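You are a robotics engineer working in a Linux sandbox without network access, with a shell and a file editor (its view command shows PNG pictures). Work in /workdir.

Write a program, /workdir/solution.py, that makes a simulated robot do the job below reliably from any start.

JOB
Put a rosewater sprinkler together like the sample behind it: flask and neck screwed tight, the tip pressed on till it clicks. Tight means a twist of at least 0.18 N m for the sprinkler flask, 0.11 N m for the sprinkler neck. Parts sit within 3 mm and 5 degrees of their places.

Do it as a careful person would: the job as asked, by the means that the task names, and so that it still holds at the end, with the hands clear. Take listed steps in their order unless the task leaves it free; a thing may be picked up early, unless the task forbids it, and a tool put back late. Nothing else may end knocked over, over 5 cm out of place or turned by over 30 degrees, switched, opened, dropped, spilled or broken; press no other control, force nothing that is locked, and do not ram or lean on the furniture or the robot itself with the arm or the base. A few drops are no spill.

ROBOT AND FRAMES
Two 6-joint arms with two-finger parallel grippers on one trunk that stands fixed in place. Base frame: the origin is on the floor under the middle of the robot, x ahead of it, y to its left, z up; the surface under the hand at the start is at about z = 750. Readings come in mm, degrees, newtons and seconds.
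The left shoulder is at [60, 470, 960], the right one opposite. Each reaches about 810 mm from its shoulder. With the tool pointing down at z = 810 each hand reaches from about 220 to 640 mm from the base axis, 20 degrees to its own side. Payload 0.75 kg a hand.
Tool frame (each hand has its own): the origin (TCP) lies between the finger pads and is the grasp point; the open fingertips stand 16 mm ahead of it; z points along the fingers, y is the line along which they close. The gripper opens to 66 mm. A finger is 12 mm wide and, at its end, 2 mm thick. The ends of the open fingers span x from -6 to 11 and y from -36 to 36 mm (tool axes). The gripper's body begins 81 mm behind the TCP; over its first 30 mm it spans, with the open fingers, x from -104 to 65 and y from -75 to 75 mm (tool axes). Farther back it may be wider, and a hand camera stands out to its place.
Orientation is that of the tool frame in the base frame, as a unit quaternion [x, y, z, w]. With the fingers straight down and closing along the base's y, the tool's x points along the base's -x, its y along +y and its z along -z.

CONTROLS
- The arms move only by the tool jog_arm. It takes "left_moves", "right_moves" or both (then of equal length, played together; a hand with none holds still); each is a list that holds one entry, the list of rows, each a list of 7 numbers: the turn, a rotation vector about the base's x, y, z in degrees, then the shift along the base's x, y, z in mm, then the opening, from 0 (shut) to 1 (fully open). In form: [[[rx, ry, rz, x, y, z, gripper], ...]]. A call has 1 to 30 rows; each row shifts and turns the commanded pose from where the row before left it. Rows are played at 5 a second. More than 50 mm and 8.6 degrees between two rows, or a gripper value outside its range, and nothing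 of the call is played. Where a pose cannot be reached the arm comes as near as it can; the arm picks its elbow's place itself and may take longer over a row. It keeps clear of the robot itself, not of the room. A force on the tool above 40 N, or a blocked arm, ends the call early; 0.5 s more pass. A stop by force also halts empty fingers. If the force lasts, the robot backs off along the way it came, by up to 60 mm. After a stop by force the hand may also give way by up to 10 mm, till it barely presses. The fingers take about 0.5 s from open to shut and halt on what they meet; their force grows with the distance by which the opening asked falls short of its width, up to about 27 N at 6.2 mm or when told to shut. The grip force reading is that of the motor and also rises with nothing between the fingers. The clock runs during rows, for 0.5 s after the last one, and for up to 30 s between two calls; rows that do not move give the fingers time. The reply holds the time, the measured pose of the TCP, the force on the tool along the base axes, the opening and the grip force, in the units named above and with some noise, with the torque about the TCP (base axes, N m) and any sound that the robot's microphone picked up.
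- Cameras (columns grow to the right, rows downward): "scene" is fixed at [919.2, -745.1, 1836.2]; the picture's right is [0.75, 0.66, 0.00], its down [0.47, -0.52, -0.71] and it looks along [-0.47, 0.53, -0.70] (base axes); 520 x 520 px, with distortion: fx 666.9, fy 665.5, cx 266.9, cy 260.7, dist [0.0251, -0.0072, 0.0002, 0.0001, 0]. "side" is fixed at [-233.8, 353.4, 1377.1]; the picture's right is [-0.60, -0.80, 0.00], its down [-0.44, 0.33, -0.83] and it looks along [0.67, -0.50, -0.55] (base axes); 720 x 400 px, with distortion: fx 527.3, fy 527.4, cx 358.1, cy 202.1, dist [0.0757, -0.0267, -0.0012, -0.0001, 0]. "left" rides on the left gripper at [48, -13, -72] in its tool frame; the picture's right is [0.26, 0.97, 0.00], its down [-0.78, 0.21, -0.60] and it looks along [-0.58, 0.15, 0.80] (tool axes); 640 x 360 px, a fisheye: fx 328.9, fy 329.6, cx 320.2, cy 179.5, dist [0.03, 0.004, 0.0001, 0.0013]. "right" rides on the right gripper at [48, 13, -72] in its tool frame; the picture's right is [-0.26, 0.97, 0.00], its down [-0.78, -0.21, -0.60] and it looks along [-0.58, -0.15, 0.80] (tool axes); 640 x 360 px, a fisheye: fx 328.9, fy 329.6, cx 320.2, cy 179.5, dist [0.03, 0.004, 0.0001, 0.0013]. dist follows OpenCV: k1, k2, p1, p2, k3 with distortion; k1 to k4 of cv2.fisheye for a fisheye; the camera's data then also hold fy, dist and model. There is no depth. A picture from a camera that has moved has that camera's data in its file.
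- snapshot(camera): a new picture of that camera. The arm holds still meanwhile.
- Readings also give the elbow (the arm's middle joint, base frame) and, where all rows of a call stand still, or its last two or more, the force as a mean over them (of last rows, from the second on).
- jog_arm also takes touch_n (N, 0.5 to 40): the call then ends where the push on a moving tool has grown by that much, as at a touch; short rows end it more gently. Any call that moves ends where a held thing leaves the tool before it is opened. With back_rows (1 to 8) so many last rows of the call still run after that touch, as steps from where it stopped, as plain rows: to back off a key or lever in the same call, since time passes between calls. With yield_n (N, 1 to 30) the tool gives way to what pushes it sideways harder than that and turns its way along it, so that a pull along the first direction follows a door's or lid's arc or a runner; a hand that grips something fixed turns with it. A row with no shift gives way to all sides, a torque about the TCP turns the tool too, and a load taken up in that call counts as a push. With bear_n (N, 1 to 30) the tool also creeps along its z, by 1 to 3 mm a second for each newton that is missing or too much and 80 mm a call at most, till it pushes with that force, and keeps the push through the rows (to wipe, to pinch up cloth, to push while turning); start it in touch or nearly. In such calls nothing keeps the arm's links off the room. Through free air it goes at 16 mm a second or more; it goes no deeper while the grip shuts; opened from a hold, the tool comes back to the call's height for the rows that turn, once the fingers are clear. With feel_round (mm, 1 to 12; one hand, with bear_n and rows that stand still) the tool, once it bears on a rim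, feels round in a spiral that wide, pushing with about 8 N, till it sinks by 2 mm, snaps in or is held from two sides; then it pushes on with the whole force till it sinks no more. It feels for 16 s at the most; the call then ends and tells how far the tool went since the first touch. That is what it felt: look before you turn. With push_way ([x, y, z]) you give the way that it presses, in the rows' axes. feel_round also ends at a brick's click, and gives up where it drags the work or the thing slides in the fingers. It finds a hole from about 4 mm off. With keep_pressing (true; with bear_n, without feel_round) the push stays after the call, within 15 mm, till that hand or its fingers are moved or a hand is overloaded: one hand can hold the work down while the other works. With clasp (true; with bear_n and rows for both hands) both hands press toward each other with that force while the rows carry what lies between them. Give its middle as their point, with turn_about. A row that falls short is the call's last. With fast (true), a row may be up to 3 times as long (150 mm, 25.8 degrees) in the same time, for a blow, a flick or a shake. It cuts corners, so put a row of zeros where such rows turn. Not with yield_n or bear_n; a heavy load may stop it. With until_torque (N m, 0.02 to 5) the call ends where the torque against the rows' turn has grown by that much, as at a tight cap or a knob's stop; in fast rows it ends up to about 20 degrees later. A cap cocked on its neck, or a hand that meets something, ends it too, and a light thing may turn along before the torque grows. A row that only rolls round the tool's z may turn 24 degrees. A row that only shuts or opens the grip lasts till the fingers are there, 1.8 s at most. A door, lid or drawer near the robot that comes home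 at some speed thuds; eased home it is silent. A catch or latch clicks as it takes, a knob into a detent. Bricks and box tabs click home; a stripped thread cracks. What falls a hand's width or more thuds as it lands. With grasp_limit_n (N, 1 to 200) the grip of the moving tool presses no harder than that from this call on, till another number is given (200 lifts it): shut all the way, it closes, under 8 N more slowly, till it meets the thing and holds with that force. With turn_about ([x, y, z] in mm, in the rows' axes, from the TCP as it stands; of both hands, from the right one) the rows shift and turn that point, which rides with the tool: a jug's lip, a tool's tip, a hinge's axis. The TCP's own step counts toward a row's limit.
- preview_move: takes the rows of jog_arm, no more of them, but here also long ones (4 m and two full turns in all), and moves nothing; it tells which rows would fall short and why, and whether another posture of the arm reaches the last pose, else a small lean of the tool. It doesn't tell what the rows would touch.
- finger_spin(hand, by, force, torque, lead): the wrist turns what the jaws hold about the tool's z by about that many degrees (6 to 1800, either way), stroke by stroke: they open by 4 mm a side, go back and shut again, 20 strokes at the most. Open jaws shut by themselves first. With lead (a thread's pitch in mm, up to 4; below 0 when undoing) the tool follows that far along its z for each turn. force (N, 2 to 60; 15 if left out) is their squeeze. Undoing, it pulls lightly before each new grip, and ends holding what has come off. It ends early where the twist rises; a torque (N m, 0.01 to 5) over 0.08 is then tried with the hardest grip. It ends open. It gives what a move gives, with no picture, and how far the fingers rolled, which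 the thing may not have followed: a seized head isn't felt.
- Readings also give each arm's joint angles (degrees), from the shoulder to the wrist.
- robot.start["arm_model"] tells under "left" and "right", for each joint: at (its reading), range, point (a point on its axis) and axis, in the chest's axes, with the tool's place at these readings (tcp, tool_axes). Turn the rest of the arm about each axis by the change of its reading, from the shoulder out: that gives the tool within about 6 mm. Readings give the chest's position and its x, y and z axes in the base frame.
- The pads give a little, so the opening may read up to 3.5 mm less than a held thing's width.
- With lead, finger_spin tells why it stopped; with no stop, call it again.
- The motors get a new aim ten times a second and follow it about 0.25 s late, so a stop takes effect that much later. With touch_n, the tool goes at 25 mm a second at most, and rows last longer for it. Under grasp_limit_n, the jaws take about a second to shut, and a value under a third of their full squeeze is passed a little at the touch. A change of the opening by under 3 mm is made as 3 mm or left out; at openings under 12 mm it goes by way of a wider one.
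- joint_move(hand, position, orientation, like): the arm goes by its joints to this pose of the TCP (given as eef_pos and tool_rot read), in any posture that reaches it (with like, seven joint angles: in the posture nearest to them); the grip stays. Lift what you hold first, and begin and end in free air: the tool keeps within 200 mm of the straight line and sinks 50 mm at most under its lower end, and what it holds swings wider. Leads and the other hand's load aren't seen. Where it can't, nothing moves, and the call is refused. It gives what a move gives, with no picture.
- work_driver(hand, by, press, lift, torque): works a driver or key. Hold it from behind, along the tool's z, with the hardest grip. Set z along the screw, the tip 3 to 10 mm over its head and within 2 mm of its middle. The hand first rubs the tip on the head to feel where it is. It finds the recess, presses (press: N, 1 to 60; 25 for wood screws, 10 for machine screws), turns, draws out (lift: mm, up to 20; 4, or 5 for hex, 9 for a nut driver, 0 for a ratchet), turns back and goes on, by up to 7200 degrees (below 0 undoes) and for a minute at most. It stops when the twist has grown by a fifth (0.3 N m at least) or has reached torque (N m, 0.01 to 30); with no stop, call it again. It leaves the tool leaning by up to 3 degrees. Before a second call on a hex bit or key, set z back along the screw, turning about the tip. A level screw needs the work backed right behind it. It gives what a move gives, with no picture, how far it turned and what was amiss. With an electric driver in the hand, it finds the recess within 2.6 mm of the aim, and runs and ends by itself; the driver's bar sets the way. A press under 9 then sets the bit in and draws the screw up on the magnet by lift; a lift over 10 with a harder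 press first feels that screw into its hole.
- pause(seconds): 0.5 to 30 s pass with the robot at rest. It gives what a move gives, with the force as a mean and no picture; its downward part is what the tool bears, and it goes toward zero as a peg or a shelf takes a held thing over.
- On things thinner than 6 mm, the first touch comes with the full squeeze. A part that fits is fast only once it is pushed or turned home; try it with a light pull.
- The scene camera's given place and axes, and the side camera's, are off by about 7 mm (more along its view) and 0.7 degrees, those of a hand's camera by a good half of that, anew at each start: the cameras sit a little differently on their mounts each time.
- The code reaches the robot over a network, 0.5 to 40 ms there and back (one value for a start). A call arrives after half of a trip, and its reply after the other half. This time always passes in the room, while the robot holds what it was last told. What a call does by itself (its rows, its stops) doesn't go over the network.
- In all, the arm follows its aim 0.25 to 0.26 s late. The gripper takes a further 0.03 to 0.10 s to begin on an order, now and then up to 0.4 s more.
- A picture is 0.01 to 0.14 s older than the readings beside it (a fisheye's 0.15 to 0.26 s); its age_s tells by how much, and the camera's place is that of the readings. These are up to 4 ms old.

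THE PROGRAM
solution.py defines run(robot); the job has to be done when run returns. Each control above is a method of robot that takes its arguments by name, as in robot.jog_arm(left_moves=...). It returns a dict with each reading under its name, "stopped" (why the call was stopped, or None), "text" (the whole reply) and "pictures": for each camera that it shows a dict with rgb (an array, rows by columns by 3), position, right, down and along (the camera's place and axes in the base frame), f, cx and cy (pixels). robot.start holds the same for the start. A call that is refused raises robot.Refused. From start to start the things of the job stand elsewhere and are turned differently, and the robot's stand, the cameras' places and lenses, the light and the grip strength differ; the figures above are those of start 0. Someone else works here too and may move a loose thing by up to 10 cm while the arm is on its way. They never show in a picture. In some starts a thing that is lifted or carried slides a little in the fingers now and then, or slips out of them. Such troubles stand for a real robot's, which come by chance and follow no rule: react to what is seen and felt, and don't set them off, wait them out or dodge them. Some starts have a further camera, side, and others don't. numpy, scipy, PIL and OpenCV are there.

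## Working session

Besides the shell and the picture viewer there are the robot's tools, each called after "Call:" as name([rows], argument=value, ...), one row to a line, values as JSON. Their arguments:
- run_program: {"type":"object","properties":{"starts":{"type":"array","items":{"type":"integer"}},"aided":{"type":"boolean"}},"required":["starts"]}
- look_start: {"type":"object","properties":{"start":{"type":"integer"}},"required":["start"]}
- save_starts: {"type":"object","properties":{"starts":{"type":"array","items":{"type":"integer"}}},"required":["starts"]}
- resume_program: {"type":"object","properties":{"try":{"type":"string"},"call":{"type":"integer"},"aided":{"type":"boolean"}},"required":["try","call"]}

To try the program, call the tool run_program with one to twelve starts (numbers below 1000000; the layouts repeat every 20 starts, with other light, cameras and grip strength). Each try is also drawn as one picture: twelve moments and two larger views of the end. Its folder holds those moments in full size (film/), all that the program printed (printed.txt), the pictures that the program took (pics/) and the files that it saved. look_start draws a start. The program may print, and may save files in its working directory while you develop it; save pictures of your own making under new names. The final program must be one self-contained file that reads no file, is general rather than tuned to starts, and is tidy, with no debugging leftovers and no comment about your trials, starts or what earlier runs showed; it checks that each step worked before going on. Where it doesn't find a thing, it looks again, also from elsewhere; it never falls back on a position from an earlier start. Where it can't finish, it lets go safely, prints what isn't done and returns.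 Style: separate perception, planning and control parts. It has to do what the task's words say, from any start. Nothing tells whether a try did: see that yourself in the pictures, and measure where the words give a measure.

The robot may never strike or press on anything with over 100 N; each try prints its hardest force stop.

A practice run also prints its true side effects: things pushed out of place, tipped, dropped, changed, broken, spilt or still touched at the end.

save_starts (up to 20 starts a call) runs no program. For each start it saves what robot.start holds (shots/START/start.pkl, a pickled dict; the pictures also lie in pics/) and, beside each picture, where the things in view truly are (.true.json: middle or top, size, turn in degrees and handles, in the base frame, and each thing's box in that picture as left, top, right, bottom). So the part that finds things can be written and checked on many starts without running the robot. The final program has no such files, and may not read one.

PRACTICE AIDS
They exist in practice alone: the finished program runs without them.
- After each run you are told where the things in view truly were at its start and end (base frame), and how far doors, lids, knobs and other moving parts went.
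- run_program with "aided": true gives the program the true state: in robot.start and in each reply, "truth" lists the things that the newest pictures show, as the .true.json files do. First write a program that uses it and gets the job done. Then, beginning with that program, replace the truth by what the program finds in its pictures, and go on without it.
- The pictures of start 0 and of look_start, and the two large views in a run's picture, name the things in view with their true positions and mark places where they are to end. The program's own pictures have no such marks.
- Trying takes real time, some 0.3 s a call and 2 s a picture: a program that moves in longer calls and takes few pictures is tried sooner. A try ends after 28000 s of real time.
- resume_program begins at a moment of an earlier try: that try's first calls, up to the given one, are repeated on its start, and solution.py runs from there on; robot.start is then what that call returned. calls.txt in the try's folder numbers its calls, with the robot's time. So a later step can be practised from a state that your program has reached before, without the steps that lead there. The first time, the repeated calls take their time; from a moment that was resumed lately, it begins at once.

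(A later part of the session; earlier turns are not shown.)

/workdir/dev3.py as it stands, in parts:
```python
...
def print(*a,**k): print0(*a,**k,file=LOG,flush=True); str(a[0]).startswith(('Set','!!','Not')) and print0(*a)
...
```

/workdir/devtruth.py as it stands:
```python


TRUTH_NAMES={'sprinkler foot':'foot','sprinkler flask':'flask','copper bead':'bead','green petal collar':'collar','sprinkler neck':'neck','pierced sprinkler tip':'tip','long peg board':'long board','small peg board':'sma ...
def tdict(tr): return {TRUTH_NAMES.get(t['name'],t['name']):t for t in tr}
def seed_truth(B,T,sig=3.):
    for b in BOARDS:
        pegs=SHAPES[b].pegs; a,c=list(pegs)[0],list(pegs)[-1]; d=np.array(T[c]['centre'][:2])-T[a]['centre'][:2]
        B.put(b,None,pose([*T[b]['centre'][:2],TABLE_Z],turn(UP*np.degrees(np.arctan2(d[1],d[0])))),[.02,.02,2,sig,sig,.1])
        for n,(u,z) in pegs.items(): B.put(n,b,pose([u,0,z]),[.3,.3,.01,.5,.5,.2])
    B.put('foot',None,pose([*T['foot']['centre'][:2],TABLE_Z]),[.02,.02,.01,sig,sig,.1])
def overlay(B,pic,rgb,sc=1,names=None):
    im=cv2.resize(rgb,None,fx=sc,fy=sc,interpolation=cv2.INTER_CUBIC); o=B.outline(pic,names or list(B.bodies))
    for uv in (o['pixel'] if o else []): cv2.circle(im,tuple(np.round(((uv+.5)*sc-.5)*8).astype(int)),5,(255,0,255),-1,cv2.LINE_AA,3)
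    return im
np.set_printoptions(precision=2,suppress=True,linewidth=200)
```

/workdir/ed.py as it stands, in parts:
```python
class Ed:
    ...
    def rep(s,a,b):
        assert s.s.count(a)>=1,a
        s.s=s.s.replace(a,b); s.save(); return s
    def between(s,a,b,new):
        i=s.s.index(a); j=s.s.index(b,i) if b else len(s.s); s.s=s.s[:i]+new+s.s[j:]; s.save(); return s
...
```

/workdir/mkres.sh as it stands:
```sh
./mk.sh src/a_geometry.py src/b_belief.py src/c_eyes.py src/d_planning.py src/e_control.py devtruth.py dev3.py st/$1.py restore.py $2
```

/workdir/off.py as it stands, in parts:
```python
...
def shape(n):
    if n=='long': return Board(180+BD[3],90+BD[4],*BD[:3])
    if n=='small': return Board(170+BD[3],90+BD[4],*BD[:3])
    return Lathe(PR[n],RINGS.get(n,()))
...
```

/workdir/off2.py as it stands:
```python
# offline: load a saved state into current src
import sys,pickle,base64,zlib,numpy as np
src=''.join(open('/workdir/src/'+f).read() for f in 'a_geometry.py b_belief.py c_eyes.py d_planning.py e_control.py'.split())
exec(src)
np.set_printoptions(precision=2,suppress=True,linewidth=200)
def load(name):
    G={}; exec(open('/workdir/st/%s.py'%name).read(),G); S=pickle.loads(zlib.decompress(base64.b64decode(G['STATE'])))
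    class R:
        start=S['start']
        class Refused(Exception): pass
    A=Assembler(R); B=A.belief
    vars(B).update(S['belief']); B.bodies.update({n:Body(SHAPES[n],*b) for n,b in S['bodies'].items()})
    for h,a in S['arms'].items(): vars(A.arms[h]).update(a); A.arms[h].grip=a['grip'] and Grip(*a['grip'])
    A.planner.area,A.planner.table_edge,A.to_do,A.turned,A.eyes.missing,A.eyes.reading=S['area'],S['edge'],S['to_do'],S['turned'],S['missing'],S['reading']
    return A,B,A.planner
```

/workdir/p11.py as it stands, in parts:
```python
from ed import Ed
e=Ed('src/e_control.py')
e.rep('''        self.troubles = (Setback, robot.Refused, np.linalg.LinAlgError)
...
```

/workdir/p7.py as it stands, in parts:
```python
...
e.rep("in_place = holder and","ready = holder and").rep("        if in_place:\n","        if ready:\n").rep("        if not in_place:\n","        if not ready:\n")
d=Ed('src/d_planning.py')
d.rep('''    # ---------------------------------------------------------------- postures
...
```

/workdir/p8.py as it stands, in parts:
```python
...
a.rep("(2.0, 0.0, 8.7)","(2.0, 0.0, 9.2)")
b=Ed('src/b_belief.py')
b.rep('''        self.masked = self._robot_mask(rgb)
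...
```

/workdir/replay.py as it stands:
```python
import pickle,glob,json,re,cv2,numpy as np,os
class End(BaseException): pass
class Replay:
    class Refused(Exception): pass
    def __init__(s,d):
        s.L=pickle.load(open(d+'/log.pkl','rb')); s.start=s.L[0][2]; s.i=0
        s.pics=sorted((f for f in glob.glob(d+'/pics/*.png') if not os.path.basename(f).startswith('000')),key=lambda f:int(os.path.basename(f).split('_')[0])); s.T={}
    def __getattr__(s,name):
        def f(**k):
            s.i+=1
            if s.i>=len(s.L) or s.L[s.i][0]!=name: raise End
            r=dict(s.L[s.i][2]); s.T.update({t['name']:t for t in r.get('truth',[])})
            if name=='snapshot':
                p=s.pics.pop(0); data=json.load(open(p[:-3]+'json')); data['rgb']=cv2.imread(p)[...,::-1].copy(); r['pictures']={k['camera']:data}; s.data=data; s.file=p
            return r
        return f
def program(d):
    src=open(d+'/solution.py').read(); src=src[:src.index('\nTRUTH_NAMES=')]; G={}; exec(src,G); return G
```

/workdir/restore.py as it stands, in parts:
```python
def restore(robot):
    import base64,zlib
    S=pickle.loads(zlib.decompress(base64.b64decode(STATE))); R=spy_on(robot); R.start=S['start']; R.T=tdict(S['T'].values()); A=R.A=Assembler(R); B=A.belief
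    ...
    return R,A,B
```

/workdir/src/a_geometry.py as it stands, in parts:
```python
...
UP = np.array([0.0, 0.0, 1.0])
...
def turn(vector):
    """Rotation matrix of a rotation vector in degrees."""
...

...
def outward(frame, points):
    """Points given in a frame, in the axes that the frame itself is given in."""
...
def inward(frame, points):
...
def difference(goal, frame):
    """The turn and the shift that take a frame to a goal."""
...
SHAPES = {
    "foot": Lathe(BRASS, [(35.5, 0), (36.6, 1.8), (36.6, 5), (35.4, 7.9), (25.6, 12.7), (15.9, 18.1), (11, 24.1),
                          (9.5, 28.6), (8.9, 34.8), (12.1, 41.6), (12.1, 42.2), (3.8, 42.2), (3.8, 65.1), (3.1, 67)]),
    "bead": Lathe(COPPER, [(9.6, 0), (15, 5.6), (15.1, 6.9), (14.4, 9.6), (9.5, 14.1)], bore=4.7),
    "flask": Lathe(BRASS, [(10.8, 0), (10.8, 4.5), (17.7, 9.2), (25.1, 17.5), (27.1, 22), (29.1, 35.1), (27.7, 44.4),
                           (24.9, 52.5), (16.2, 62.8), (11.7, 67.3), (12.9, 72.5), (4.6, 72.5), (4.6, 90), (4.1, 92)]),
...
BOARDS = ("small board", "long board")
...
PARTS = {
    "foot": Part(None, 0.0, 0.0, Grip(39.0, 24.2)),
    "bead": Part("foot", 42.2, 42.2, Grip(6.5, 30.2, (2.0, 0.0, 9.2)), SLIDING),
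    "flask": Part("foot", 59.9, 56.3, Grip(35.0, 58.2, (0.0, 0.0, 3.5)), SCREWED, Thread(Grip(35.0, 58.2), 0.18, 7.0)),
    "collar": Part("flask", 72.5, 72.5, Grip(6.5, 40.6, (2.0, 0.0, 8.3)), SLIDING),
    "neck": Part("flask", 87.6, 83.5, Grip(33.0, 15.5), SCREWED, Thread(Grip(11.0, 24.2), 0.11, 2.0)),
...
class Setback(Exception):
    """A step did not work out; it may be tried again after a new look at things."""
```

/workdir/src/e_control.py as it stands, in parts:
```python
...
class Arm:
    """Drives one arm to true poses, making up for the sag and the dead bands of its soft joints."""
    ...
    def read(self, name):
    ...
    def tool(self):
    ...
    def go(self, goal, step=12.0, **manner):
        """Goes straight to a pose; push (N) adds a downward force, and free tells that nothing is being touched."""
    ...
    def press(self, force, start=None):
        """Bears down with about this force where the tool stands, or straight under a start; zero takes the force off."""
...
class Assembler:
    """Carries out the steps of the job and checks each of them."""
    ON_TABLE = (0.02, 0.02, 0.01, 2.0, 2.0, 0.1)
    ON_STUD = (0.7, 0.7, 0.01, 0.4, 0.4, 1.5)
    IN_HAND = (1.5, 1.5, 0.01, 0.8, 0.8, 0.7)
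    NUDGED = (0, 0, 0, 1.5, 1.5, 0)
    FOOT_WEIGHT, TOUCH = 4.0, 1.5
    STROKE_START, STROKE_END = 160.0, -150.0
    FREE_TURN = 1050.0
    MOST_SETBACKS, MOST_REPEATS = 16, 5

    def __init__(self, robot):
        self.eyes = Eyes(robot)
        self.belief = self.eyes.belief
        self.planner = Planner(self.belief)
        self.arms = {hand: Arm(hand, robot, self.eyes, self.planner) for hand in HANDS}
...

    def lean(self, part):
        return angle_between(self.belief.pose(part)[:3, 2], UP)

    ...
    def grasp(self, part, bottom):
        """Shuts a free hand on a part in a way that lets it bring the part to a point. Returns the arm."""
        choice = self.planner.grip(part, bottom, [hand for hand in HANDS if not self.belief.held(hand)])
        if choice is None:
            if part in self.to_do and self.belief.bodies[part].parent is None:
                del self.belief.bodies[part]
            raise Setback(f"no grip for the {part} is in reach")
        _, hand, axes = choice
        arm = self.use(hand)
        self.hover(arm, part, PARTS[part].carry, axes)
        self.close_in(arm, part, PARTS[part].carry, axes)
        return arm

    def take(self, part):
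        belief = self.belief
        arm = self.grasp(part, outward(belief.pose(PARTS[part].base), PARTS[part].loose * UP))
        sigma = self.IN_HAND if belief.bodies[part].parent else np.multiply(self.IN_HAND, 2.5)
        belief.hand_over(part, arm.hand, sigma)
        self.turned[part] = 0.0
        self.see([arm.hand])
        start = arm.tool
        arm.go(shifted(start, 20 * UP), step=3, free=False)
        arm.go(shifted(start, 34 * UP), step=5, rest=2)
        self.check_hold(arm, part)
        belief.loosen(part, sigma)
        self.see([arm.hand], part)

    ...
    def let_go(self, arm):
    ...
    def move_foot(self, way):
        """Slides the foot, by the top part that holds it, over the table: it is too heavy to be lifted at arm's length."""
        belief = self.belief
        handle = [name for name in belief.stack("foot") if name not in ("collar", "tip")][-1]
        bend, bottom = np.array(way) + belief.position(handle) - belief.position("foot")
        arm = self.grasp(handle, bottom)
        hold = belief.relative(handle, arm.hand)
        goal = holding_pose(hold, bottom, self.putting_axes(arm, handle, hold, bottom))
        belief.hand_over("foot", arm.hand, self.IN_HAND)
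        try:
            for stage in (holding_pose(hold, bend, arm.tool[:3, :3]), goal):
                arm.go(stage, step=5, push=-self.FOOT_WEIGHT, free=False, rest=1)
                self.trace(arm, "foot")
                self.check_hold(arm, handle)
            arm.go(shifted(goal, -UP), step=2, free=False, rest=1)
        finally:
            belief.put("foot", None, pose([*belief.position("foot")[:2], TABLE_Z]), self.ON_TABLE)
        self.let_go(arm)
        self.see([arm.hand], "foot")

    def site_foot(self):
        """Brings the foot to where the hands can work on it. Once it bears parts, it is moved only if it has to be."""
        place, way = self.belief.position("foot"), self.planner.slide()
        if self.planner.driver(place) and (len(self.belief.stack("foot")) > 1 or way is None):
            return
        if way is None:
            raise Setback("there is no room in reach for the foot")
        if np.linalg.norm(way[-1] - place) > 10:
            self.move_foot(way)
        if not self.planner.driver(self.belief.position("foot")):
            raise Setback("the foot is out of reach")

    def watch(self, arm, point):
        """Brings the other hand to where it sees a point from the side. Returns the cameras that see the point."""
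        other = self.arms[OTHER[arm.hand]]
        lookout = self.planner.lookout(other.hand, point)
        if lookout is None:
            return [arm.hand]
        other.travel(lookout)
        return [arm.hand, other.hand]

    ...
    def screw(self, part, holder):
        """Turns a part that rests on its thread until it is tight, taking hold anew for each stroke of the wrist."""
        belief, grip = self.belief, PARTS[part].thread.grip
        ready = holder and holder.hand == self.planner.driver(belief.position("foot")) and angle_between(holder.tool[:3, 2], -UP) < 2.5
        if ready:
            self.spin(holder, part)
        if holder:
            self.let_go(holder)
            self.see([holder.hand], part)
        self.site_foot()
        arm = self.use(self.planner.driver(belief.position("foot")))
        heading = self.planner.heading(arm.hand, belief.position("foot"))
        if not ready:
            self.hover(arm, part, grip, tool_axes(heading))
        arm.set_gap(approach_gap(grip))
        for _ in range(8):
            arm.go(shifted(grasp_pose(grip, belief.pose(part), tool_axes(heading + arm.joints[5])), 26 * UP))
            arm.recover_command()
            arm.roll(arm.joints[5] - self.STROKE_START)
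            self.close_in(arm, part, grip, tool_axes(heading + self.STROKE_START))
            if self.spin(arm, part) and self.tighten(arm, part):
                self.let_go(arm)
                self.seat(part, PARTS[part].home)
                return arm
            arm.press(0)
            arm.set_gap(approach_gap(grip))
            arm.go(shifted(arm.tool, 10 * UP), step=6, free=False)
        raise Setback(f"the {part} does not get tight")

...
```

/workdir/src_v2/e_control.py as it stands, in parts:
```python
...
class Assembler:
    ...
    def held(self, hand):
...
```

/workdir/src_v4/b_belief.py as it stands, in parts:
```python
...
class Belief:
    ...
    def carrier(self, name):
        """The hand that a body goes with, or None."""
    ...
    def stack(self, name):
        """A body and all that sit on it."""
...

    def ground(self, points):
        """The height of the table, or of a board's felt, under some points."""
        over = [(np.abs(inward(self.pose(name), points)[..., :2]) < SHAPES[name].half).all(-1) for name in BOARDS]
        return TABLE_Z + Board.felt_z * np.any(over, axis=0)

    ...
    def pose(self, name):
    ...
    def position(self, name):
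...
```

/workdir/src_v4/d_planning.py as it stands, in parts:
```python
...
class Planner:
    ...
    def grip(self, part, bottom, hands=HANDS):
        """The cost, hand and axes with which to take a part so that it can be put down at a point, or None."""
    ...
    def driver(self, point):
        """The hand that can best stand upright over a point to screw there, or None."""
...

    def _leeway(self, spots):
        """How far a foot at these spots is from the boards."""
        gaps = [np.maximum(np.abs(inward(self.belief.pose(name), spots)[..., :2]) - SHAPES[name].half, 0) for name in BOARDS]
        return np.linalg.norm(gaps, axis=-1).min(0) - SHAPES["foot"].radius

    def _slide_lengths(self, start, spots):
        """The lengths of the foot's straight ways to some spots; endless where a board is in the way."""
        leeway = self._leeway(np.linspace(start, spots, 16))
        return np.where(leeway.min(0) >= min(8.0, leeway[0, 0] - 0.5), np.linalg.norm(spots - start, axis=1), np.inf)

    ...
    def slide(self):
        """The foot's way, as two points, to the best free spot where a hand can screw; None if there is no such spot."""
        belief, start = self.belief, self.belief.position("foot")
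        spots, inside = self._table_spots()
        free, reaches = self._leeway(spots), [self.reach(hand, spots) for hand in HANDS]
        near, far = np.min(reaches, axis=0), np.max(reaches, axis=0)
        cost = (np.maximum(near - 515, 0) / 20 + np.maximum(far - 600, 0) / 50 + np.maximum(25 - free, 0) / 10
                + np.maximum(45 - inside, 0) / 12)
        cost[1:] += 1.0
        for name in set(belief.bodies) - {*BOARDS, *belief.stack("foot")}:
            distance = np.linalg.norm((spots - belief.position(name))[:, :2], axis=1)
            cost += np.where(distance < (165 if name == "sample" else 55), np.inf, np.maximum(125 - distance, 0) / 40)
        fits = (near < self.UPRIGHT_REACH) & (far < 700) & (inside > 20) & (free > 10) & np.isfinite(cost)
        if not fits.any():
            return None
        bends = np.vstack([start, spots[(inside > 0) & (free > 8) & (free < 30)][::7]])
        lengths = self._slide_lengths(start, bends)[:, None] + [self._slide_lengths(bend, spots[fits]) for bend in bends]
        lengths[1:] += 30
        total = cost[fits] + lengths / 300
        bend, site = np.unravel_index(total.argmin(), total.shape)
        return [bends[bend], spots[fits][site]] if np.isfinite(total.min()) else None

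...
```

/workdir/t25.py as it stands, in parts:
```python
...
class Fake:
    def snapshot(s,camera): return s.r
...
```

Call:
run_program(starts=[40,41,42,43,44,45,46,47,48,49])

```text
start 40: the program ran to its end; ended at 907 s after 549 calls; force stops 0; side effects: none; picture: runs/050_start40/film.png
truly, at the start (base frame, mm): sprinkler foot middle [413.0, 56.0, 783.0], turned 80.0 degrees; copper bead middle [344.0, -173.0, 777.0], turned 89.0 degrees; green petal collar middle [376.0, 181.0, 775.0], turned 82.0 degrees; sprinkler flask middle [388.0, 270.0, 808.0], turned 82.0 degrees; sprinkler neck middle [343.0, -233.0, 811.0], turned 89.0 degrees; pierced sprinkler tip middle [344.0, -113.0, 776.0], turned 89.0 degrees; small peg board middle [382.0, 226.0, 764.0], turned -98.0 degrees; sample sign middle [511.0, 53.0, 769.0], turned -65.0 degrees; long peg board middle [344.0, -173.0, 764.0], turned -91.0 degrees; sample sprinkler middle [674.0, 107.0, 879.0], turned 65.0 degrees; water jug middle [400.0, -400.0, 855.0], turned -70.0 degrees
truly, at the end (base frame, mm): sprinkler foot middle [346.0, 79.0, 783.0], turned 73.0 degrees; copper bead middle [346.0, 80.0, 799.0], turned -149.0 degrees; green petal collar middle [346.0, 80.0, 883.0], turned 116.0 degrees; sprinkler flask middle [346.0, 79.0, 852.0], turned 66.0 degrees; sprinkler neck middle [346.0, 79.0, 938.0], turned -135.0 degrees; pierced sprinkler tip middle [346.0, 79.0, 993.0], turned 99.0 degrees; water jug middle [400.0, -400.0, 855.0], turned -70.0 degrees; small peg board middle [383.0, 226.0, 764.0], turned -99.0 degrees; long peg board middle [344.0, -173.0, 764.0], turned -90.0 degrees
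Setback: the foot is not where it was.
The sprinkler is put together.

start 41: the program ran to its end; ended at 1481 s after 700 calls; force stops 0; side effects: none; picture: runs/050_start41/film.png
truly, at the start (base frame, mm): sprinkler foot middle [459.0, 1.0, 783.0], turned 78.0 degrees; copper bead middle [362.0, -175.0, 777.0], turned 117.0 degrees; green petal collar middle [389.0, 184.0, 775.0], turned 70.0 degrees; sprinkler flask middle [420.0, 269.0, 808.0], turned 70.0 degrees; sprinkler neck middle [389.0, -228.0, 811.0], turned 117.0 degrees; pierced sprinkler tip middle [335.0, -121.0, 776.0], turned 117.0 degrees; small peg board middle [404.0, 227.0, 764.0], turned -110.0 degrees; long peg board middle [362.0, -175.0, 764.0], turned -63.0 degrees; water jug middle [400.0, -400.0, 855.0], turned -70.0 degrees; sample sprinkler middle [629.0, 205.0, 879.0], turned 91.0 degrees; sample sign middle [582.0, 54.0, 769.0], turned -120.0 degrees
truly, at the end (base frame, mm): sprinkler foot middle [366.0, 58.0, 783.0], turned 73.0 degrees; copper bead middle [367.0, 58.0, 799.0], turned -164.0 degrees; green petal collar middle [367.0, 58.0, 883.0], turned 21.0 degrees; sprinkler flask middle [366.0, 58.0, 852.0], turned 69.0 degrees; sprinkler neck middle [366.0, 58.0, 938.0], turned -144.0 degrees; pierced sprinkler tip middle [315.0, 55.0, 763.0], turned 28.0 degrees; water jug middle [400.0, -400.0, 855.0], turned -70.0 degrees; long peg board middle [362.0, -175.0, 764.0], turned -64.0 degrees; small peg board middle [403.0, 227.0, 764.0], turned -109.0 degrees
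Setback: the right hand has no proper grip on the foot.
Setback: the left arm was stopped: stopped in row 5 (left hand): the held thing left the tool; the commanded pose is now the measured one.
Setback: no grip for the tip is in reach.
Setback: no grip for the tip is in reach.
Setback: no grip for the tip is in reach.
Setback: no grip for the tip is in reach.
Setback: no grip for the tip is in reach.
Not done: the sprinkler lacks its tip.

start 42: the program ran to its end; ended at 903 s after 561 calls; force stops 0; side effects: none; picture: runs/050_start42/film.png
truly, at the start (base frame, mm): sprinkler foot middle [459.0, 79.0, 783.0], turned 96.0 degrees; copper bead middle [368.0, -118.0, 777.0], turned 117.0 degrees; green petal collar middle [406.0, 200.0, 775.0], turned 77.0 degrees; sprinkler flask middle [427.0, 288.0, 808.0], turned 77.0 degrees; sprinkler neck middle [395.0, -172.0, 811.0], turned 117.0 degrees; pierced sprinkler tip middle [341.0, -64.0, 776.0], turned 117.0 degrees; long peg board middle [368.0, -118.0, 764.0], turned -63.0 degrees; water jug middle [400.0, -350.0, 855.0], turned -70.0 degrees; small peg board middle [417.0, 244.0, 764.0], turned -103.0 degrees; sample sign middle [534.0, 130.0, 769.0], turned -80.0 degrees; sample sprinkler middle [592.0, 290.0, 879.0], turned 84.0 degrees
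truly, at the end (base frame, mm): sprinkler foot middle [374.0, 64.0, 783.0], turned 64.0 degrees; copper bead middle [374.0, 63.0, 799.0], turned 97.0 degrees; green petal collar middle [374.0, 64.0, 883.0], turned 48.0 degrees; sprinkler flask middle [374.0, 64.0, 852.0], turned 41.0 degrees; sprinkler neck middle [374.0, 64.0, 938.0], turned -113.0 degrees; pierced sprinkler tip middle [374.0, 64.0, 993.0], turned 106.0 degrees; water jug middle [400.0, -350.0, 855.0], turned -70.0 degrees; small peg board middle [416.0, 244.0, 764.0], turned -103.0 degrees; long peg board middle [368.0, -118.0, 764.0], turned -64.0 degrees; sample sprinkler middle [592.0, 290.0, 879.0], turned 84.0 degrees
Setback: the foot is not where it was.
The sprinkler is put together.

start 43: the program ran to its end; ended at 877 s after 577 calls; force stops 0; side effects: none; picture: runs/050_start43/film.png
truly, at the start (base frame, mm): sprinkler foot middle [429.0, -29.0, 783.0], turned 103.0 degrees; copper bead middle [374.0, -192.0, 777.0], turned 96.0 degrees; green petal collar middle [332.0, 81.0, 775.0], turned 83.0 degrees; sprinkler flask middle [343.0, 171.0, 808.0], turned 83.0 degrees; sprinkler neck middle [380.0, -251.0, 811.0], turned 96.0 degrees; pierced sprinkler tip middle [368.0, -132.0, 776.0], turned 96.0 degrees; water jug middle [400.0, -450.0, 855.0], turned -70.0 degrees; long peg board middle [374.0, -192.0, 764.0], turned -84.0 degrees; small peg board middle [338.0, 126.0, 764.0], turned -97.0 degrees; sample sign middle [556.0, 58.0, 769.0], turned -68.0 degrees
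truly, at the end (base frame, mm): sprinkler foot middle [320.0, -44.0, 783.0], turned 63.0 degrees; copper bead middle [321.0, -43.0, 799.0], turned -156.0 degrees; green petal collar middle [320.0, -43.0, 883.0], turned 83.0 degrees; sprinkler flask middle [320.0, -44.0, 852.0], turned 58.0 degrees; sprinkler neck middle [320.0, -44.0, 938.0], turned 21.0 degrees; pierced sprinkler tip middle [320.0, -44.0, 993.0], turned 47.0 degrees; water jug middle [400.0, -450.0, 855.0], turned -70.0 degrees; long peg board middle [374.0, -192.0, 764.0], turned -84.0 degrees; small peg board middle [338.0, 126.0, 764.0], turned -97.0 degrees
The sprinkler is put together.

start 44: the program ran to its end; ended at 1017 s after 610 calls; force stops 0; side effects: none; picture: runs/050_start44/film.png
truly, at the start (base frame, mm): sprinkler foot middle [462.0, -33.0, 783.0], turned 68.0 degrees; copper bead middle [350.0, -215.0, 777.0], turned 111.0 degrees; green petal collar middle [382.0, 145.0, 775.0], turned 57.0 degrees; sprinkler flask middle [432.0, 221.0, 808.0], turned 57.0 degrees; sprinkler neck middle [372.0, -270.0, 811.0], turned 111.0 degrees; pierced sprinkler tip middle [328.0, -159.0, 776.0], turned 111.0 degrees; small peg board middle [407.0, 183.0, 764.0], turned -123.0 degrees; water jug middle [400.0, -450.0, 855.0], turned -70.0 degrees; sample sign middle [527.0, 163.0, 769.0], turned -95.0 degrees; long peg board middle [350.0, -215.0, 764.0], turned -69.0 degrees; sample sprinkler middle [670.0, 55.0, 879.0], turned 70.0 degrees
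truly, at the end (base frame, mm): sprinkler foot middle [335.0, -40.0, 783.0], turned 11.0 degrees; copper bead middle [336.0, -41.0, 799.0], turned 176.0 degrees; green petal collar middle [335.0, -40.0, 883.0], turned 34.0 degrees; sprinkler flask middle [335.0, -40.0, 852.0], turned -17.0 degrees; sprinkler neck middle [335.0, -40.0, 938.0], turned 38.0 degrees; pierced sprinkler tip middle [335.0, -40.0, 993.0], turned 160.0 degrees; water jug middle [400.0, -450.0, 855.0], turned -70.0 degrees; long peg board middle [351.0, -214.0, 764.0], turned -68.0 degrees; small peg board middle [407.0, 183.0, 764.0], turned -123.0 degrees; sample sign middle [527.0, 163.0, 769.0], turned -95.0 degrees
Setback: the right arm was stopped: stopped in row 7 (right hand): the held thing left the tool; the commanded pose is now the measured one.
The sprinkler is put together.

start 45: the program ran to its end; ended at 818 s after 530 calls; force stops 0; side effects: none; picture: runs/050_start45/film.png
truly, at the start (base frame, mm): sprinkler foot middle [413.0, -7.0, 783.0], turned 55.0 degrees; copper bead middle [452.0, -173.0, 777.0], turned 100.0 degrees; green petal collar middle [454.0, 113.0, 775.0], turned 87.0 degrees; sprinkler flask middle [459.0, 203.0, 808.0], turned 87.0 degrees; sprinkler neck middle [462.0, -232.0, 811.0], turned 100.0 degrees; pierced sprinkler tip middle [442.0, -114.0, 776.0], turned 100.0 degrees; long peg board middle [452.0, -173.0, 764.0], turned -80.0 degrees; water jug middle [400.0, -450.0, 855.0], turned -70.0 degrees; small peg board middle [456.0, 158.0, 764.0], turned -93.0 degrees; sample sign middle [548.0, 106.0, 769.0], turned -83.0 degrees; sample sprinkler middle [652.0, 87.0, 879.0], turned 67.0 degrees
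truly, at the end (base frame, mm): sprinkler foot middle [325.0, -36.0, 783.0], turned 21.0 degrees; copper bead middle [326.0, -36.0, 799.0], turned -179.0 degrees; green petal collar middle [325.0, -35.0, 883.0], turned 76.0 degrees; sprinkler flask middle [325.0, -36.0, 852.0], turned -41.0 degrees; sprinkler neck middle [325.0, -36.0, 938.0], turned 41.0 degrees; pierced sprinkler tip middle [325.0, -36.0, 993.0], turned 115.0 degrees; water jug middle [400.0, -450.0, 855.0], turned -70.0 degrees; long peg board middle [452.0, -173.0, 764.0], turned -80.0 degrees; small peg board middle [455.0, 158.0, 764.0], turned -92.0 degrees
The sprinkler is put together.

start 46: the program ran to its end; ended at 954 s after 661 calls; force stops 0; side effects: none; picture: runs/050_start46/film.png
truly, at the start (base frame, mm): sprinkler foot middle [417.0, 101.0, 783.0], turned 80.0 degrees; copper bead middle [433.0, -69.0, 777.0], turned 94.0 degrees; green petal collar middle [332.0, 236.0, 775.0], turned 54.0 degrees; sprinkler flask middle [385.0, 309.0, 808.0], turned 54.0 degrees; sprinkler neck middle [437.0, -129.0, 811.0], turned 94.0 degrees; pierced sprinkler tip middle [428.0, -10.0, 776.0], turned 94.0 degrees; long peg board middle [433.0, -69.0, 764.0], turned -86.0 degrees; water jug middle [400.0, -300.0, 855.0], turned -70.0 degrees; small peg board middle [358.0, 273.0, 764.0], turned -126.0 degrees; sample sign middle [551.0, 272.0, 769.0], turned -80.0 degrees; sample sprinkler middle [683.0, 199.0, 879.0], turned 119.0 degrees
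truly, at the end (base frame, mm): sprinkler foot middle [321.0, 67.0, 783.0], turned 53.0 degrees; copper bead middle [320.0, 67.0, 799.0], turned -166.0 degrees; green petal collar middle [321.0, 67.0, 883.0], turned 6.0 degrees; sprinkler flask middle [321.0, 67.0, 852.0], turned 4.0 degrees; sprinkler neck middle [321.0, 67.0, 938.0], turned 94.0 degrees; pierced sprinkler tip middle [321.0, 67.0, 993.0], turned 106.0 degrees; water jug middle [400.0, -300.0, 855.0], turned -70.0 degrees; small peg board middle [358.0, 273.0, 764.0], turned -125.0 degrees; long peg board middle [433.0, -68.0, 764.0], turned -86.0 degrees; sample sign middle [551.0, 272.0, 769.0], turned -80.0 degrees
The sprinkler is put together.

start 47: the program ran to its end; ended at 1126 s after 634 calls; force stops 0; side effects: none; picture: runs/050_start47/film.png
truly, at the start (base frame, mm): sprinkler foot middle [410.0, 48.0, 783.0], turned 68.0 degrees; copper bead middle [347.0, -108.0, 777.0], turned 93.0 degrees; green petal collar middle [324.0, 192.0, 775.0], turned 98.0 degrees; sprinkler flask middle [312.0, 281.0, 808.0], turned 98.0 degrees; sprinkler neck middle [350.0, -168.0, 811.0], turned 93.0 degrees; pierced sprinkler tip middle [344.0, -48.0, 776.0], turned 93.0 degrees; small peg board middle [318.0, 237.0, 764.0], turned -82.0 degrees; sample sprinkler middle [518.0, 254.0, 879.0], turned 94.0 degrees; long peg board middle [347.0, -108.0, 764.0], turned -87.0 degrees; sample sign middle [547.0, 78.0, 769.0], turned -111.0 degrees; water jug middle [350.0, -400.0, 855.0], turned -70.0 degrees; white paper wrapper middle [671.0, 222.0, 751.0], its own corners [[675.0, 197.0, 750.0], [694.0, 232.0, 750.0], [667.0, 247.0, 750.0], [649.0, 211.0, 750.0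]], 100% lying open; red and green broom middle [715.0, -71.0, 774.0], turned 16.0 degrees
truly, at the end (base frame, mm): sprinkler foot middle [298.0, 79.0, 783.0], turned 79.0 degrees; copper bead middle [298.0, 80.0, 799.0], turned -154.0 degrees; green petal collar middle [299.0, 79.0, 883.0], turned -39.0 degrees; sprinkler flask middle [298.0, 79.0, 852.0], turned 14.0 degrees; sprinkler neck middle [298.0, 79.0, 938.0], turned -133.0 degrees; pierced sprinkler tip middle [298.0, 79.0, 993.0], turned 96.0 degrees; water jug middle [350.0, -400.0, 855.0], turned -70.0 degrees; small peg board middle [318.0, 236.0, 764.0], turned -82.0 degrees; sample sprinkler middle [518.0, 254.0, 879.0], turned 94.0 degrees; long peg board middle [347.0, -108.0, 764.0], turned -87.0 degrees
Setback: the left arm was stopped: stopped in row 10 (left hand): the held thing left the tool; the commanded pose is now the measured one.
Setback: the left arm was stopped: stopped in row 7 (left hand): the held thing left the tool; the commanded pose is now the measured one.
The sprinkler is put together.

start 48: the program ran to its end; ended at 859 s after 575 calls; force stops 0; side effects: none; picture: runs/050_start48/film.png
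truly, at the start (base frame, mm): sprinkler foot middle [569.0, 9.0, 783.0], turned 86.0 degrees; copper bead middle [518.0, -178.0, 777.0], turned 128.0 degrees; green petal collar middle [447.0, 102.0, 775.0], turned 95.0 degrees; sprinkler flask middle [440.0, 192.0, 808.0], turned 95.0 degrees; sprinkler neck middle [555.0, -225.0, 811.0], turned 128.0 degrees; pierced sprinkler tip middle [480.0, -131.0, 776.0], turned 128.0 degrees; small peg board middle [443.0, 147.0, 764.0], turned -85.0 degrees; long peg board middle [518.0, -178.0, 764.0], turned -52.0 degrees; sample sprinkler middle [736.0, 165.0, 879.0], turned 76.0 degrees; sample sign middle [676.0, 41.0, 769.0], turned -82.0 degrees; water jug middle [500.0, -450.0, 855.0], turned -70.0 degrees
truly, at the end (base frame, mm): sprinkler foot middle [411.0, -69.0, 783.0], turned 27.0 degrees; copper bead middle [412.0, -70.0, 799.0], turned 159.0 degrees; green petal collar middle [412.0, -69.0, 883.0], turned 36.0 degrees; sprinkler flask middle [411.0, -69.0, 852.0], turned -37.0 degrees; sprinkler neck middle [411.0, -69.0, 938.0], turned 8.0 degrees; pierced sprinkler tip middle [411.0, -69.0, 993.0], turned 58.0 degrees; water jug middle [500.0, -450.0, 855.0], turned -70.0 degrees; small peg board middle [443.0, 147.0, 764.0], turned -85.0 degrees; long peg board middle [516.0, -179.0, 764.0], turned -52.0 degrees
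The sprinkler is put together.

start 49: the program ran to its end; ended at 790 s after 505 calls; force stops 0; side effects: none; picture: runs/050_start49/film.png
truly, at the start (base frame, mm): sprinkler foot middle [402.0, 141.0, 783.0], turned 70.0 degrees; copper bead middle [401.0, -61.0, 777.0], turned 81.0 degrees; green petal collar middle [391.0, 270.0, 775.0], turned 91.0 degrees; sprinkler flask middle [389.0, 360.0, 808.0], turned 91.0 degrees; sprinkler neck middle [391.0, -120.0, 811.0], turned 81.0 degrees; pierced sprinkler tip middle [410.0, -2.0, 776.0], turned 81.0 degrees; long peg board middle [401.0, -61.0, 764.0], turned -99.0 degrees; water jug middle [350.0, -300.0, 855.0], turned -70.0 degrees; small peg board middle [390.0, 315.0, 764.0], turned -89.0 degrees; sample sprinkler middle [573.0, 327.0, 879.0], turned 113.0 degrees; sample sign middle [526.0, 193.0, 769.0], turned -104.0 degrees; white paper wrapper middle [671.0, 322.0, 751.0], its own corners [[675.0, 297.0, 750.0], [694.0, 332.0, 750.0], [667.0, 347.0, 750.0], [649.0, 311.0, 750.0]], 100% lying open; red and green broom middle [715.0, 29.0, 774.0], turned 16.0 degrees
truly, at the end (base frame, mm): sprinkler foot middle [305.0, 73.0, 783.0], turned 13.0 degrees; copper bead middle [304.0, 72.0, 799.0], turned 98.0 degrees; green petal collar middle [304.0, 73.0, 883.0], turned 20.0 degrees; sprinkler flask middle [305.0, 73.0, 852.0], turned 90.0 degrees; sprinkler neck middle [305.0, 73.0, 938.0], turned 68.0 degrees; pierced sprinkler tip middle [305.0, 73.0, 993.0], turned 94.0 degrees; water jug middle [350.0, -300.0, 855.0], turned -70.0 degrees; small peg board middle [390.0, 315.0, 764.0], turned -88.0 degrees; sample sprinkler middle [573.0, 327.0, 879.0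], turned 113.0 degrees; long peg board middle [400.0, -61.0, 764.0], turned -99.0 degrees; sample sign middle [526.0, 193.0, 769.0], turned -104.0 degrees
The sprinkler is put together.
```

View /workdir/runs/050_start41/film.png

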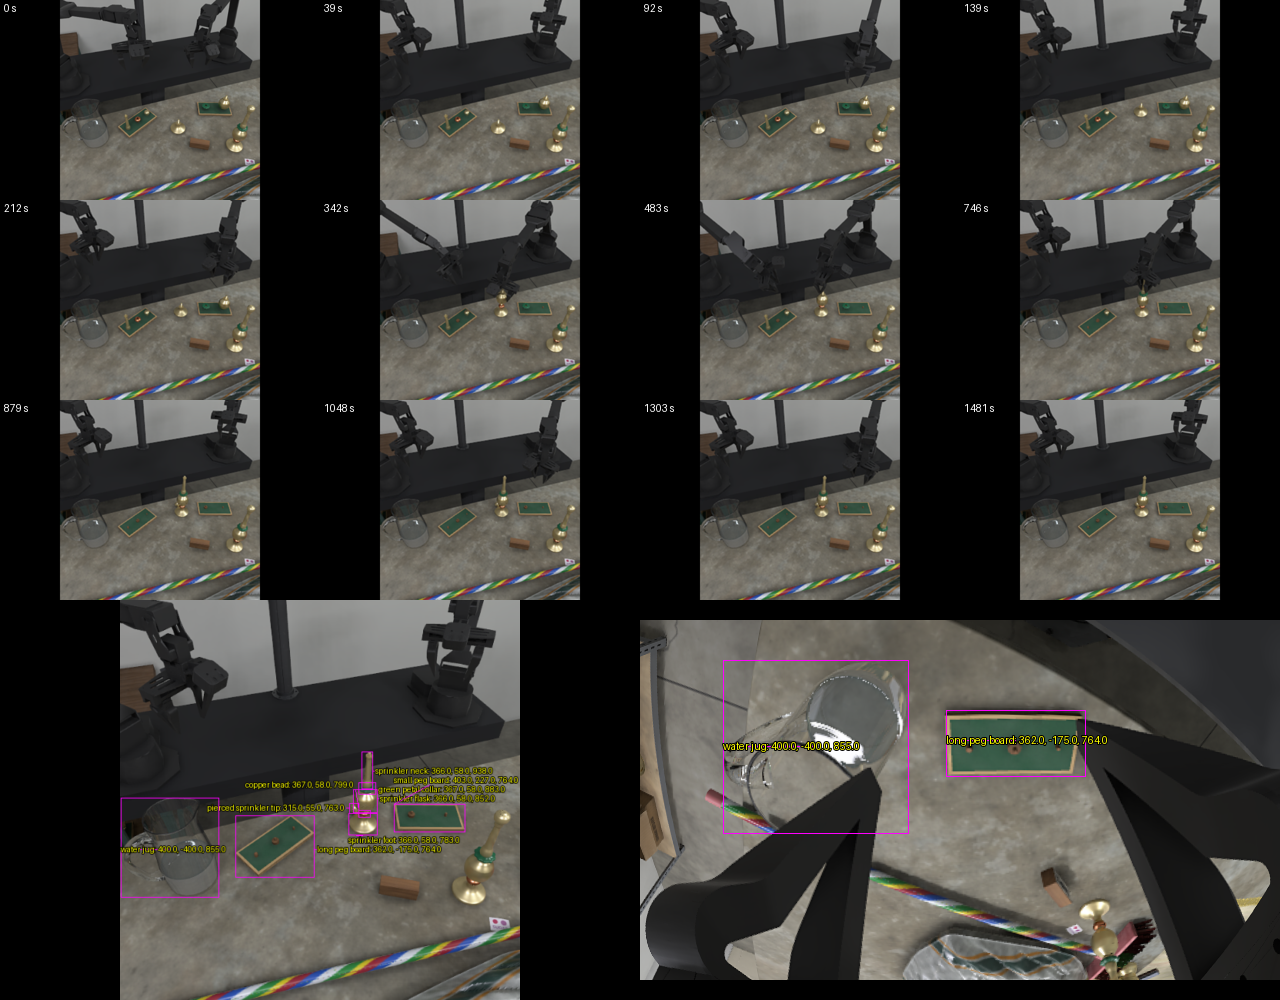

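```bash
cd /workdir && cp solution.py final_v1.py; ls runs/050_start41 | head; ls runs/050_start41/pics | wc -l; grep -n -v "jog_arm\|snapshot" runs/050_start41/calls.txt | head -30; sed -n 470,500p runs/050_start41/calls.txt
```

```text
calls.txt
film
film.png
pics
printed.txt
solution.py
352
1:1 1.4 s joint_move
2:2 2.7 s joint_move
502:502 847.7 s joint_move
470 777.7 s jog_arm
471 778.9 s jog_arm
472 781.6 s jog_arm
473 789.0 s jog_arm
474 794.5 s jog_arm
475 794.5 s snapshot
476 794.7 s snapshot
477 802.8 s jog_arm
478 808.1 s jog_arm
479 809.5 s jog_arm
480 815.1 s jog_arm
481 815.1 s snapshot
482 816.6 s jog_arm
483 816.6 s snapshot
484 818.0 s jog_arm
485 818.0 s snapshot
486 819.7 s jog_arm
487 820.6 s jog_arm
488 821.5 s jog_arm
489 822.5 s jog_arm
490 824.0 s jog_arm
491 824.0 s snapshot
492 826.6 s jog_arm
493 828.4 s jog_arm
494 828.4 s snapshot
495 831.2 s jog_arm
496 832.2 s jog_arm
497 833.7 s jog_arm
498 834.6 s jog_arm
499 836.1 s jog_arm
500 842.8 s jog_arm
```

```bash
cd /workdir && export OMP_NUM_THREADS=1; grep "^== take\|^== put_on\|^== screw" runs/048_start30/dev.txt; cat > p12.py <<'EOF'
from ed import Ed
e=Ed('src/e_control.py')
e.between('    def site_foot(self):','    def watch(self','''    def site_foot(self, crowded=False):
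        """Brings the foot to where the hands can work on it. Once it bears parts, it is moved only if it has to be."""
        belief, planner = self.belief, self.planner
        if crowded or len(belief.stack("foot")) == 1 or not planner.driver(belief.position("foot")):
            way = planner.slide()
            if way and np.linalg.norm(way[-1] - belief.position("foot")) > 10:
                self.move_foot(way)
        if not planner.driver(belief.position("foot")):
            raise Setback("the foot is out of reach")

''')
e.rep('''            self.site_foot()
            if not belief.carrier(part):''','''            self.site_foot(crowded=part in belief.strays() and not self.planner.grip(part, self.destination(part)))
            if not belief.carrier(part):''')
e.rep('''        arm = self.grasp(part, outward(belief.pose(PARTS[part].base), PARTS[part].loose * UP))''','''        arm = self.grasp(part, self.destination(part))''')
e.rep('''    def lean(self, part):''','''    def destination(self, part):
        return outward(self.belief.pose(PARTS[part].base), PARTS[part].loose * UP)

    def lean(self, part):''')
e.rep('''            if part in self.to_do and self.belief.bodies[part].parent is None:''','''            if part in self.belief.strays():''')
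e=Ed('src/b_belief.py')
e.rep('''    def ground(self, points):''','''    def strays(self):
        """The parts that lie about, neither on their pegs nor on the work nor in a hand."""
        return [name for name, body in self.bodies.items() if name in PARTS and PARTS[name].base and body.parent is None]

    def ground(self, points):''')
e=Ed('src/d_planning.py')
e.between('    def _leeway(self, spots):','    def _slide_lengths','''    def _stray_distance(self, spots):
        """How far some spots are from the nearest stray part."""
        distance = np.full(spots.shape[:-1], np.inf)
        for name, share in product(self.belief.strays(), (0.15, 0.5, 0.85)):
            point = outward(self.belief.pose(name), share * SHAPES[name].height * UP)
            distance = np.minimum(distance, np.linalg.norm((spots - point)[..., :2], axis=-1) - SHAPES[name].radius)
        return distance

    def _leeway(self, spots):
        """How far a foot at these spots is from the boards and from stray parts."""
        gaps = [np.maximum(np.abs(inward(self.belief.pose(name), spots)[..., :2]) - SHAPES[name].half, 0) for name in BOARDS]
        return np.minimum(np.linalg.norm(gaps, axis=-1).min(0), self._stray_distance(spots)) - SHAPES["foot"].radius

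''')
e.rep('''                + np.maximum(45 - inside, 0) / 12)
        cost[1:] += 1.0''','''                + np.maximum(45 - inside, 0) / 12 + np.maximum(125 - self._stray_distance(spots), 0) / 12)
        cost[1:] += 1.0''')
e.rep('where a board is in the way','where something is in the way')
EOF
python p12.py; python - <<'EOF'
from off2 import *
for n,s in SHAPES.items():
    if n in PARTS:
        r,z=s.profile.T; print(n,(np.pi*np.diff(z)*(r[1:]**2+r[1:]*r[:-1]+r[:-1]**2)/3).sum()/1000)
EOF
```

```text
== take bead #45
== put_on right bead #66
== take flask #88
== put_on left flask #106
== screw flask left #124
== take collar #255
== put_on left collar #273
== take neck #299
== put_on right neck #318
== screw neck right #338
== take tip #455
== put_on right tip #486
foot 64.55506690777233
bead 7.52232474473256
flask 120.4991854316877
collar 10.643650984114046
neck 18.95972215112219
tip 11.491338552251769
```

```bash
cd /workdir && export OMP_NUM_THREADS=1; python state.py 048_start30 255 299 455; cat > e22.py <<'EOF'
def run(robot):
    R,A,B=restore(robot)
    def T(tag):
        for c in ('scene',): R.snapshot(camera=c)
        t=R.T['foot']; print('!!',tag,t['centre'],t['tilt'],t['foot_top_z'],'F',arm.read('force'),'tool',arm.tool[:3,3].round(1),'gap',arm.read('finger_gap'))
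    try:
        handle=[n for n in B.stack('foot') if n not in('collar','tip')][-1]
        arm=A.grasp(handle,B.position(handle)+[-20,40,0]); T('grasped '+handle); start=arm.tool
        for f in (2,4,6,8,10,12):
            arm.press(-f,start); T(f)
        arm.press(0,start); arm.go(start,step=1,free=False,rest=1); T('down')
        A.let_go(arm)
    except Exception: print('!!',traceback.format_exc())
EOF
./mkres.sh 048_start30_455 e22.py
```

```text
(no output)
```

Call:
resume_program(try="048_start30", call=455, aided=true)

```text
start 30: the program ran to its end; ended at 703 s after 0 calls; force stops 0; side effects: none; picture: runs/051_start30/film.png
truly, at the start (base frame, mm): sprinkler foot middle [452.0, 0.0, 783.0], turned 108.0 degrees; copper bead middle [398.0, -214.0, 777.0], turned 104.0 degrees; green petal collar middle [387.0, 123.0, 775.0], turned 106.0 degrees; sprinkler flask middle [362.0, 209.0, 808.0], turned 106.0 degrees; sprinkler neck middle [413.0, -272.0, 811.0], turned 104.0 degrees; pierced sprinkler tip middle [383.0, -155.0, 776.0], turned 104.0 degrees; long peg board middle [398.0, -214.0, 764.0], turned -76.0 degrees; water jug middle [400.0, -450.0, 855.0], turned -70.0 degrees; small peg board middle [375.0, 166.0, 764.0], turned -74.0 degrees; sample sprinkler middle [539.0, 209.0, 879.0], turned 57.0 degrees; sample sign middle [609.0, -13.0, 769.0], turned -78.0 degrees
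truly, at the end (base frame, mm): sprinkler foot middle [336.0, -40.0, 783.0], turned 83.0 degrees; copper bead middle [337.0, -40.0, 799.0], turned -149.0 degrees; green petal collar middle [337.0, -40.0, 883.0], turned 85.0 degrees; sprinkler flask middle [336.0, -40.0, 852.0], turned -9.0 degrees; sprinkler neck middle [336.0, -40.0, 938.0], turned 53.0 degrees; pierced sprinkler tip middle [385.0, -155.0, 776.0], turned 104.0 degrees; small peg board middle [374.0, 166.0, 764.0], turned -74.0 degrees; sample sprinkler middle [539.0, 209.0, 879.0], turned 57.0 degrees; long peg board middle [399.0, -213.0, 764.0], turned -76.0 degrees; sample sign middle [609.0, -13.0, 769.0], turned -78.0 degrees; white paper wrapper middle [721.0, 172.0, 751.0], its own corners [[725.0, 147.0, 750.0], [744.0, 183.0, 750.0], [717.0, 197.0, 750.0], [699.0, 162.0, 750.0]], 100% lying open; red and green broom middle [765.0, -121.0, 774.0], turned 16.0 degrees; lid middle [571.0, 493.0, 772.0], turned 58.0 degrees; water jug middle [400.0, -450.0, 855.0], turned -70.0 degrees; black oil bottle middle [613.0, 466.0, 772.0], turned 58.0 degrees
!! Traceback (most recent call last):
  File "solution.py", line 2195, in run
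    arm=A.grasp(handle,B.position(handle)+[-20,40,0]); T('grasped '+handle); start=arm.tool
  File "solution.py", line 1793, in grasp
    raise Setback(f"no grip for the {part} is in reach")
<run_path>.Setback: no grip for the bead is in reach
```

```bash
cd /workdir && export OMP_NUM_THREADS=1; python - <<'EOF'
from ed import Ed
e=Ed('src/e_control.py')
e.rep('''handle = [name for name in belief.stack("foot") if name not in ("collar", "tip")][-1]''','''handle = next(name for name in ("neck", "flask", "bead", "foot") if name in belief.stack("foot"))''')
e=Ed('e22.py')
e.rep("handle=[n for n in B.stack('foot') if n not in('collar','tip')][-1]",'handle = next(name for name in ("neck", "flask", "bead", "foot") if name in B.stack("foot"))')
EOF
./mkres.sh 048_start30_455 e22.py
```

```text
(no output)
```

Call:
resume_program(try="048_start30", call=455, aided=true)

```text
start 30: the program ran to its end; ended at 739 s after 34 calls; force stops 0; side effects: none; picture: runs/052_start30/film.png
truly, at the start (base frame, mm): sprinkler foot middle [452.0, 0.0, 783.0], turned 108.0 degrees; copper bead middle [398.0, -214.0, 777.0], turned 104.0 degrees; green petal collar middle [387.0, 123.0, 775.0], turned 106.0 degrees; sprinkler flask middle [362.0, 209.0, 808.0], turned 106.0 degrees; sprinkler neck middle [413.0, -272.0, 811.0], turned 104.0 degrees; pierced sprinkler tip middle [383.0, -155.0, 776.0], turned 104.0 degrees; long peg board middle [398.0, -214.0, 764.0], turned -76.0 degrees; water jug middle [400.0, -450.0, 855.0], turned -70.0 degrees; small peg board middle [375.0, 166.0, 764.0], turned -74.0 degrees; sample sprinkler middle [539.0, 209.0, 879.0], turned 57.0 degrees; sample sign middle [609.0, -13.0, 769.0], turned -78.0 degrees
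truly, at the end (base frame, mm): sprinkler foot middle [334.0, -44.0, 783.0], turned 82.0 degrees; copper bead middle [334.0, -44.0, 799.0], turned -149.0 degrees; green petal collar middle [334.0, -44.0, 883.0], turned 85.0 degrees; sprinkler flask middle [334.0, -44.0, 852.0], turned -10.0 degrees; sprinkler neck middle [334.0, -44.0, 938.0], turned 52.0 degrees; pierced sprinkler tip middle [385.0, -155.0, 776.0], turned 104.0 degrees; long peg board middle [399.0, -213.0, 764.0], turned -76.0 degrees; small peg board middle [374.0, 166.0, 764.0], turned -74.0 degrees; sample sprinkler middle [539.0, 209.0, 879.0], turned 57.0 degrees; sample sign middle [609.0, -13.0, 769.0], turned -78.0 degrees; water jug middle [400.0, -450.0, 855.0], turned -70.0 degrees
!! grasped neck [336.0, -40.0, 783.0] 0 [750.0, 817.0] F [-4.8, -9.0, 0.4] tool [339.4 -42.7 931.9] gap 14.4
!! 2 [337.0, -40.0, 784.0] 0 [750.0, 817.0] F [3.2, 4.0, -5.8] tool [339.3 -42.6 931.9] gap 14.4
!! 4 [336.0, -39.0, 784.0] 0 [750.0, 817.0] F [0.6, -0.5, -10.0] tool [338.5 -41.8 932.2] gap 14.3
!! 6 [335.0, -40.0, 784.0] 0 [750.0, 818.0] F [3.8, 4.8, -8.9] tool [338.3 -42.2 932.4] gap 14.3
!! 8 [336.0, -39.0, 785.0] 0 [752.0, 819.0] F [-0.8, -0.7, -12.5] tool [339.1 -41.7 933.7] gap 14.3
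!! 10 [337.0, -38.0, 789.0] 0 [755.0, 823.0] F [0.9, 1.6, -14.1] tool [339.3 -40.8 937.6] gap 14.3
!! 12 [336.0, -38.0, 791.0] 0 [757.0, 824.0] F [2.0, 3.4, -15.6] tool [339.2 -40.8 939.5] gap 14.3
!! down [334.0, -44.0, 784.0] 2 [750.0, 819.0] F [-2.0, -2.3, 8.6] tool [338.9 -42.8 932.7] gap 14.3
```

```bash
cd /workdir && export OMP_NUM_THREADS=1; python - <<'EOF'
from ed import Ed
e=Ed('src/e_control.py')
e.rep('''        handle = next(name for name in ("neck", "flask", "bead", "foot") if name in belief.stack("foot"))
''','''        handle = next(name for name in self.RELIEF if name in belief.stack("foot"))
''')
e.rep("push=-self.FOOT_WEIGHT","push=-self.RELIEF[handle]")
e.rep('''    FOOT_WEIGHT, TOUCH = 4.0, 1.5
''','''    RELIEF = {"neck": 6.5, "flask": 5.5, "bead": 0.0, "foot": 4.0}
    TOUCH = 1.5
''')
e.rep('''"""Slides the foot, by the top part that holds it, over the table: it is too heavy to be lifted at arm's length."""''','''"""Slides the work, which is too heavy to be lifted at arm's length, over the table; the hand bears most of its weight."""''')
EOF
cat > e23.py <<'EOF'
def run(robot):
    R,A,B=restore(robot)
    go0=Arm.go
    def go(s,goal,step=12.,**m):
        if B.held(s.hand)=='foot' and np.linalg.norm((goal-s.tool)[:3,3])>25:
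            a=s.tool; d=difference(goal,a)
            for sh in (.33,.67,1):
                go0(s,pose(a[:3,3]+sh*d[3:],turn(sh*d[:3])@a[:3,:3]),step,**m); R.snapshot(camera='scene'); t=R.T['foot']
                print('!!',t['centre'],t['tilt'],t['foot_top_z'],'F',s.read('force'),'tool',s.tool[:3,3].round(1),'gap',s.read('finger_gap'))
        else: go0(s,goal,step,**m)
    Arm.go=go
    try:
        for d in ([-50,90,0],[50,-90,0],[-60,-10,0],[60,10,0]):
            p=B.position('foot'); A.move_foot([p,p+d]); print('!! want',p+d,'belief',B.position('foot'),'T',R.T['foot']['centre'],R.T['foot']['tilt'],R.T['flask']['yaw']-R.T['foot']['yaw'],R.T['neck']['yaw']-R.T['flask']['yaw'])
    except Exception: print('!!',traceback.format_exc())
EOF
./mkres.sh 048_start30_455 e23.py
```

```text
(no output)
```

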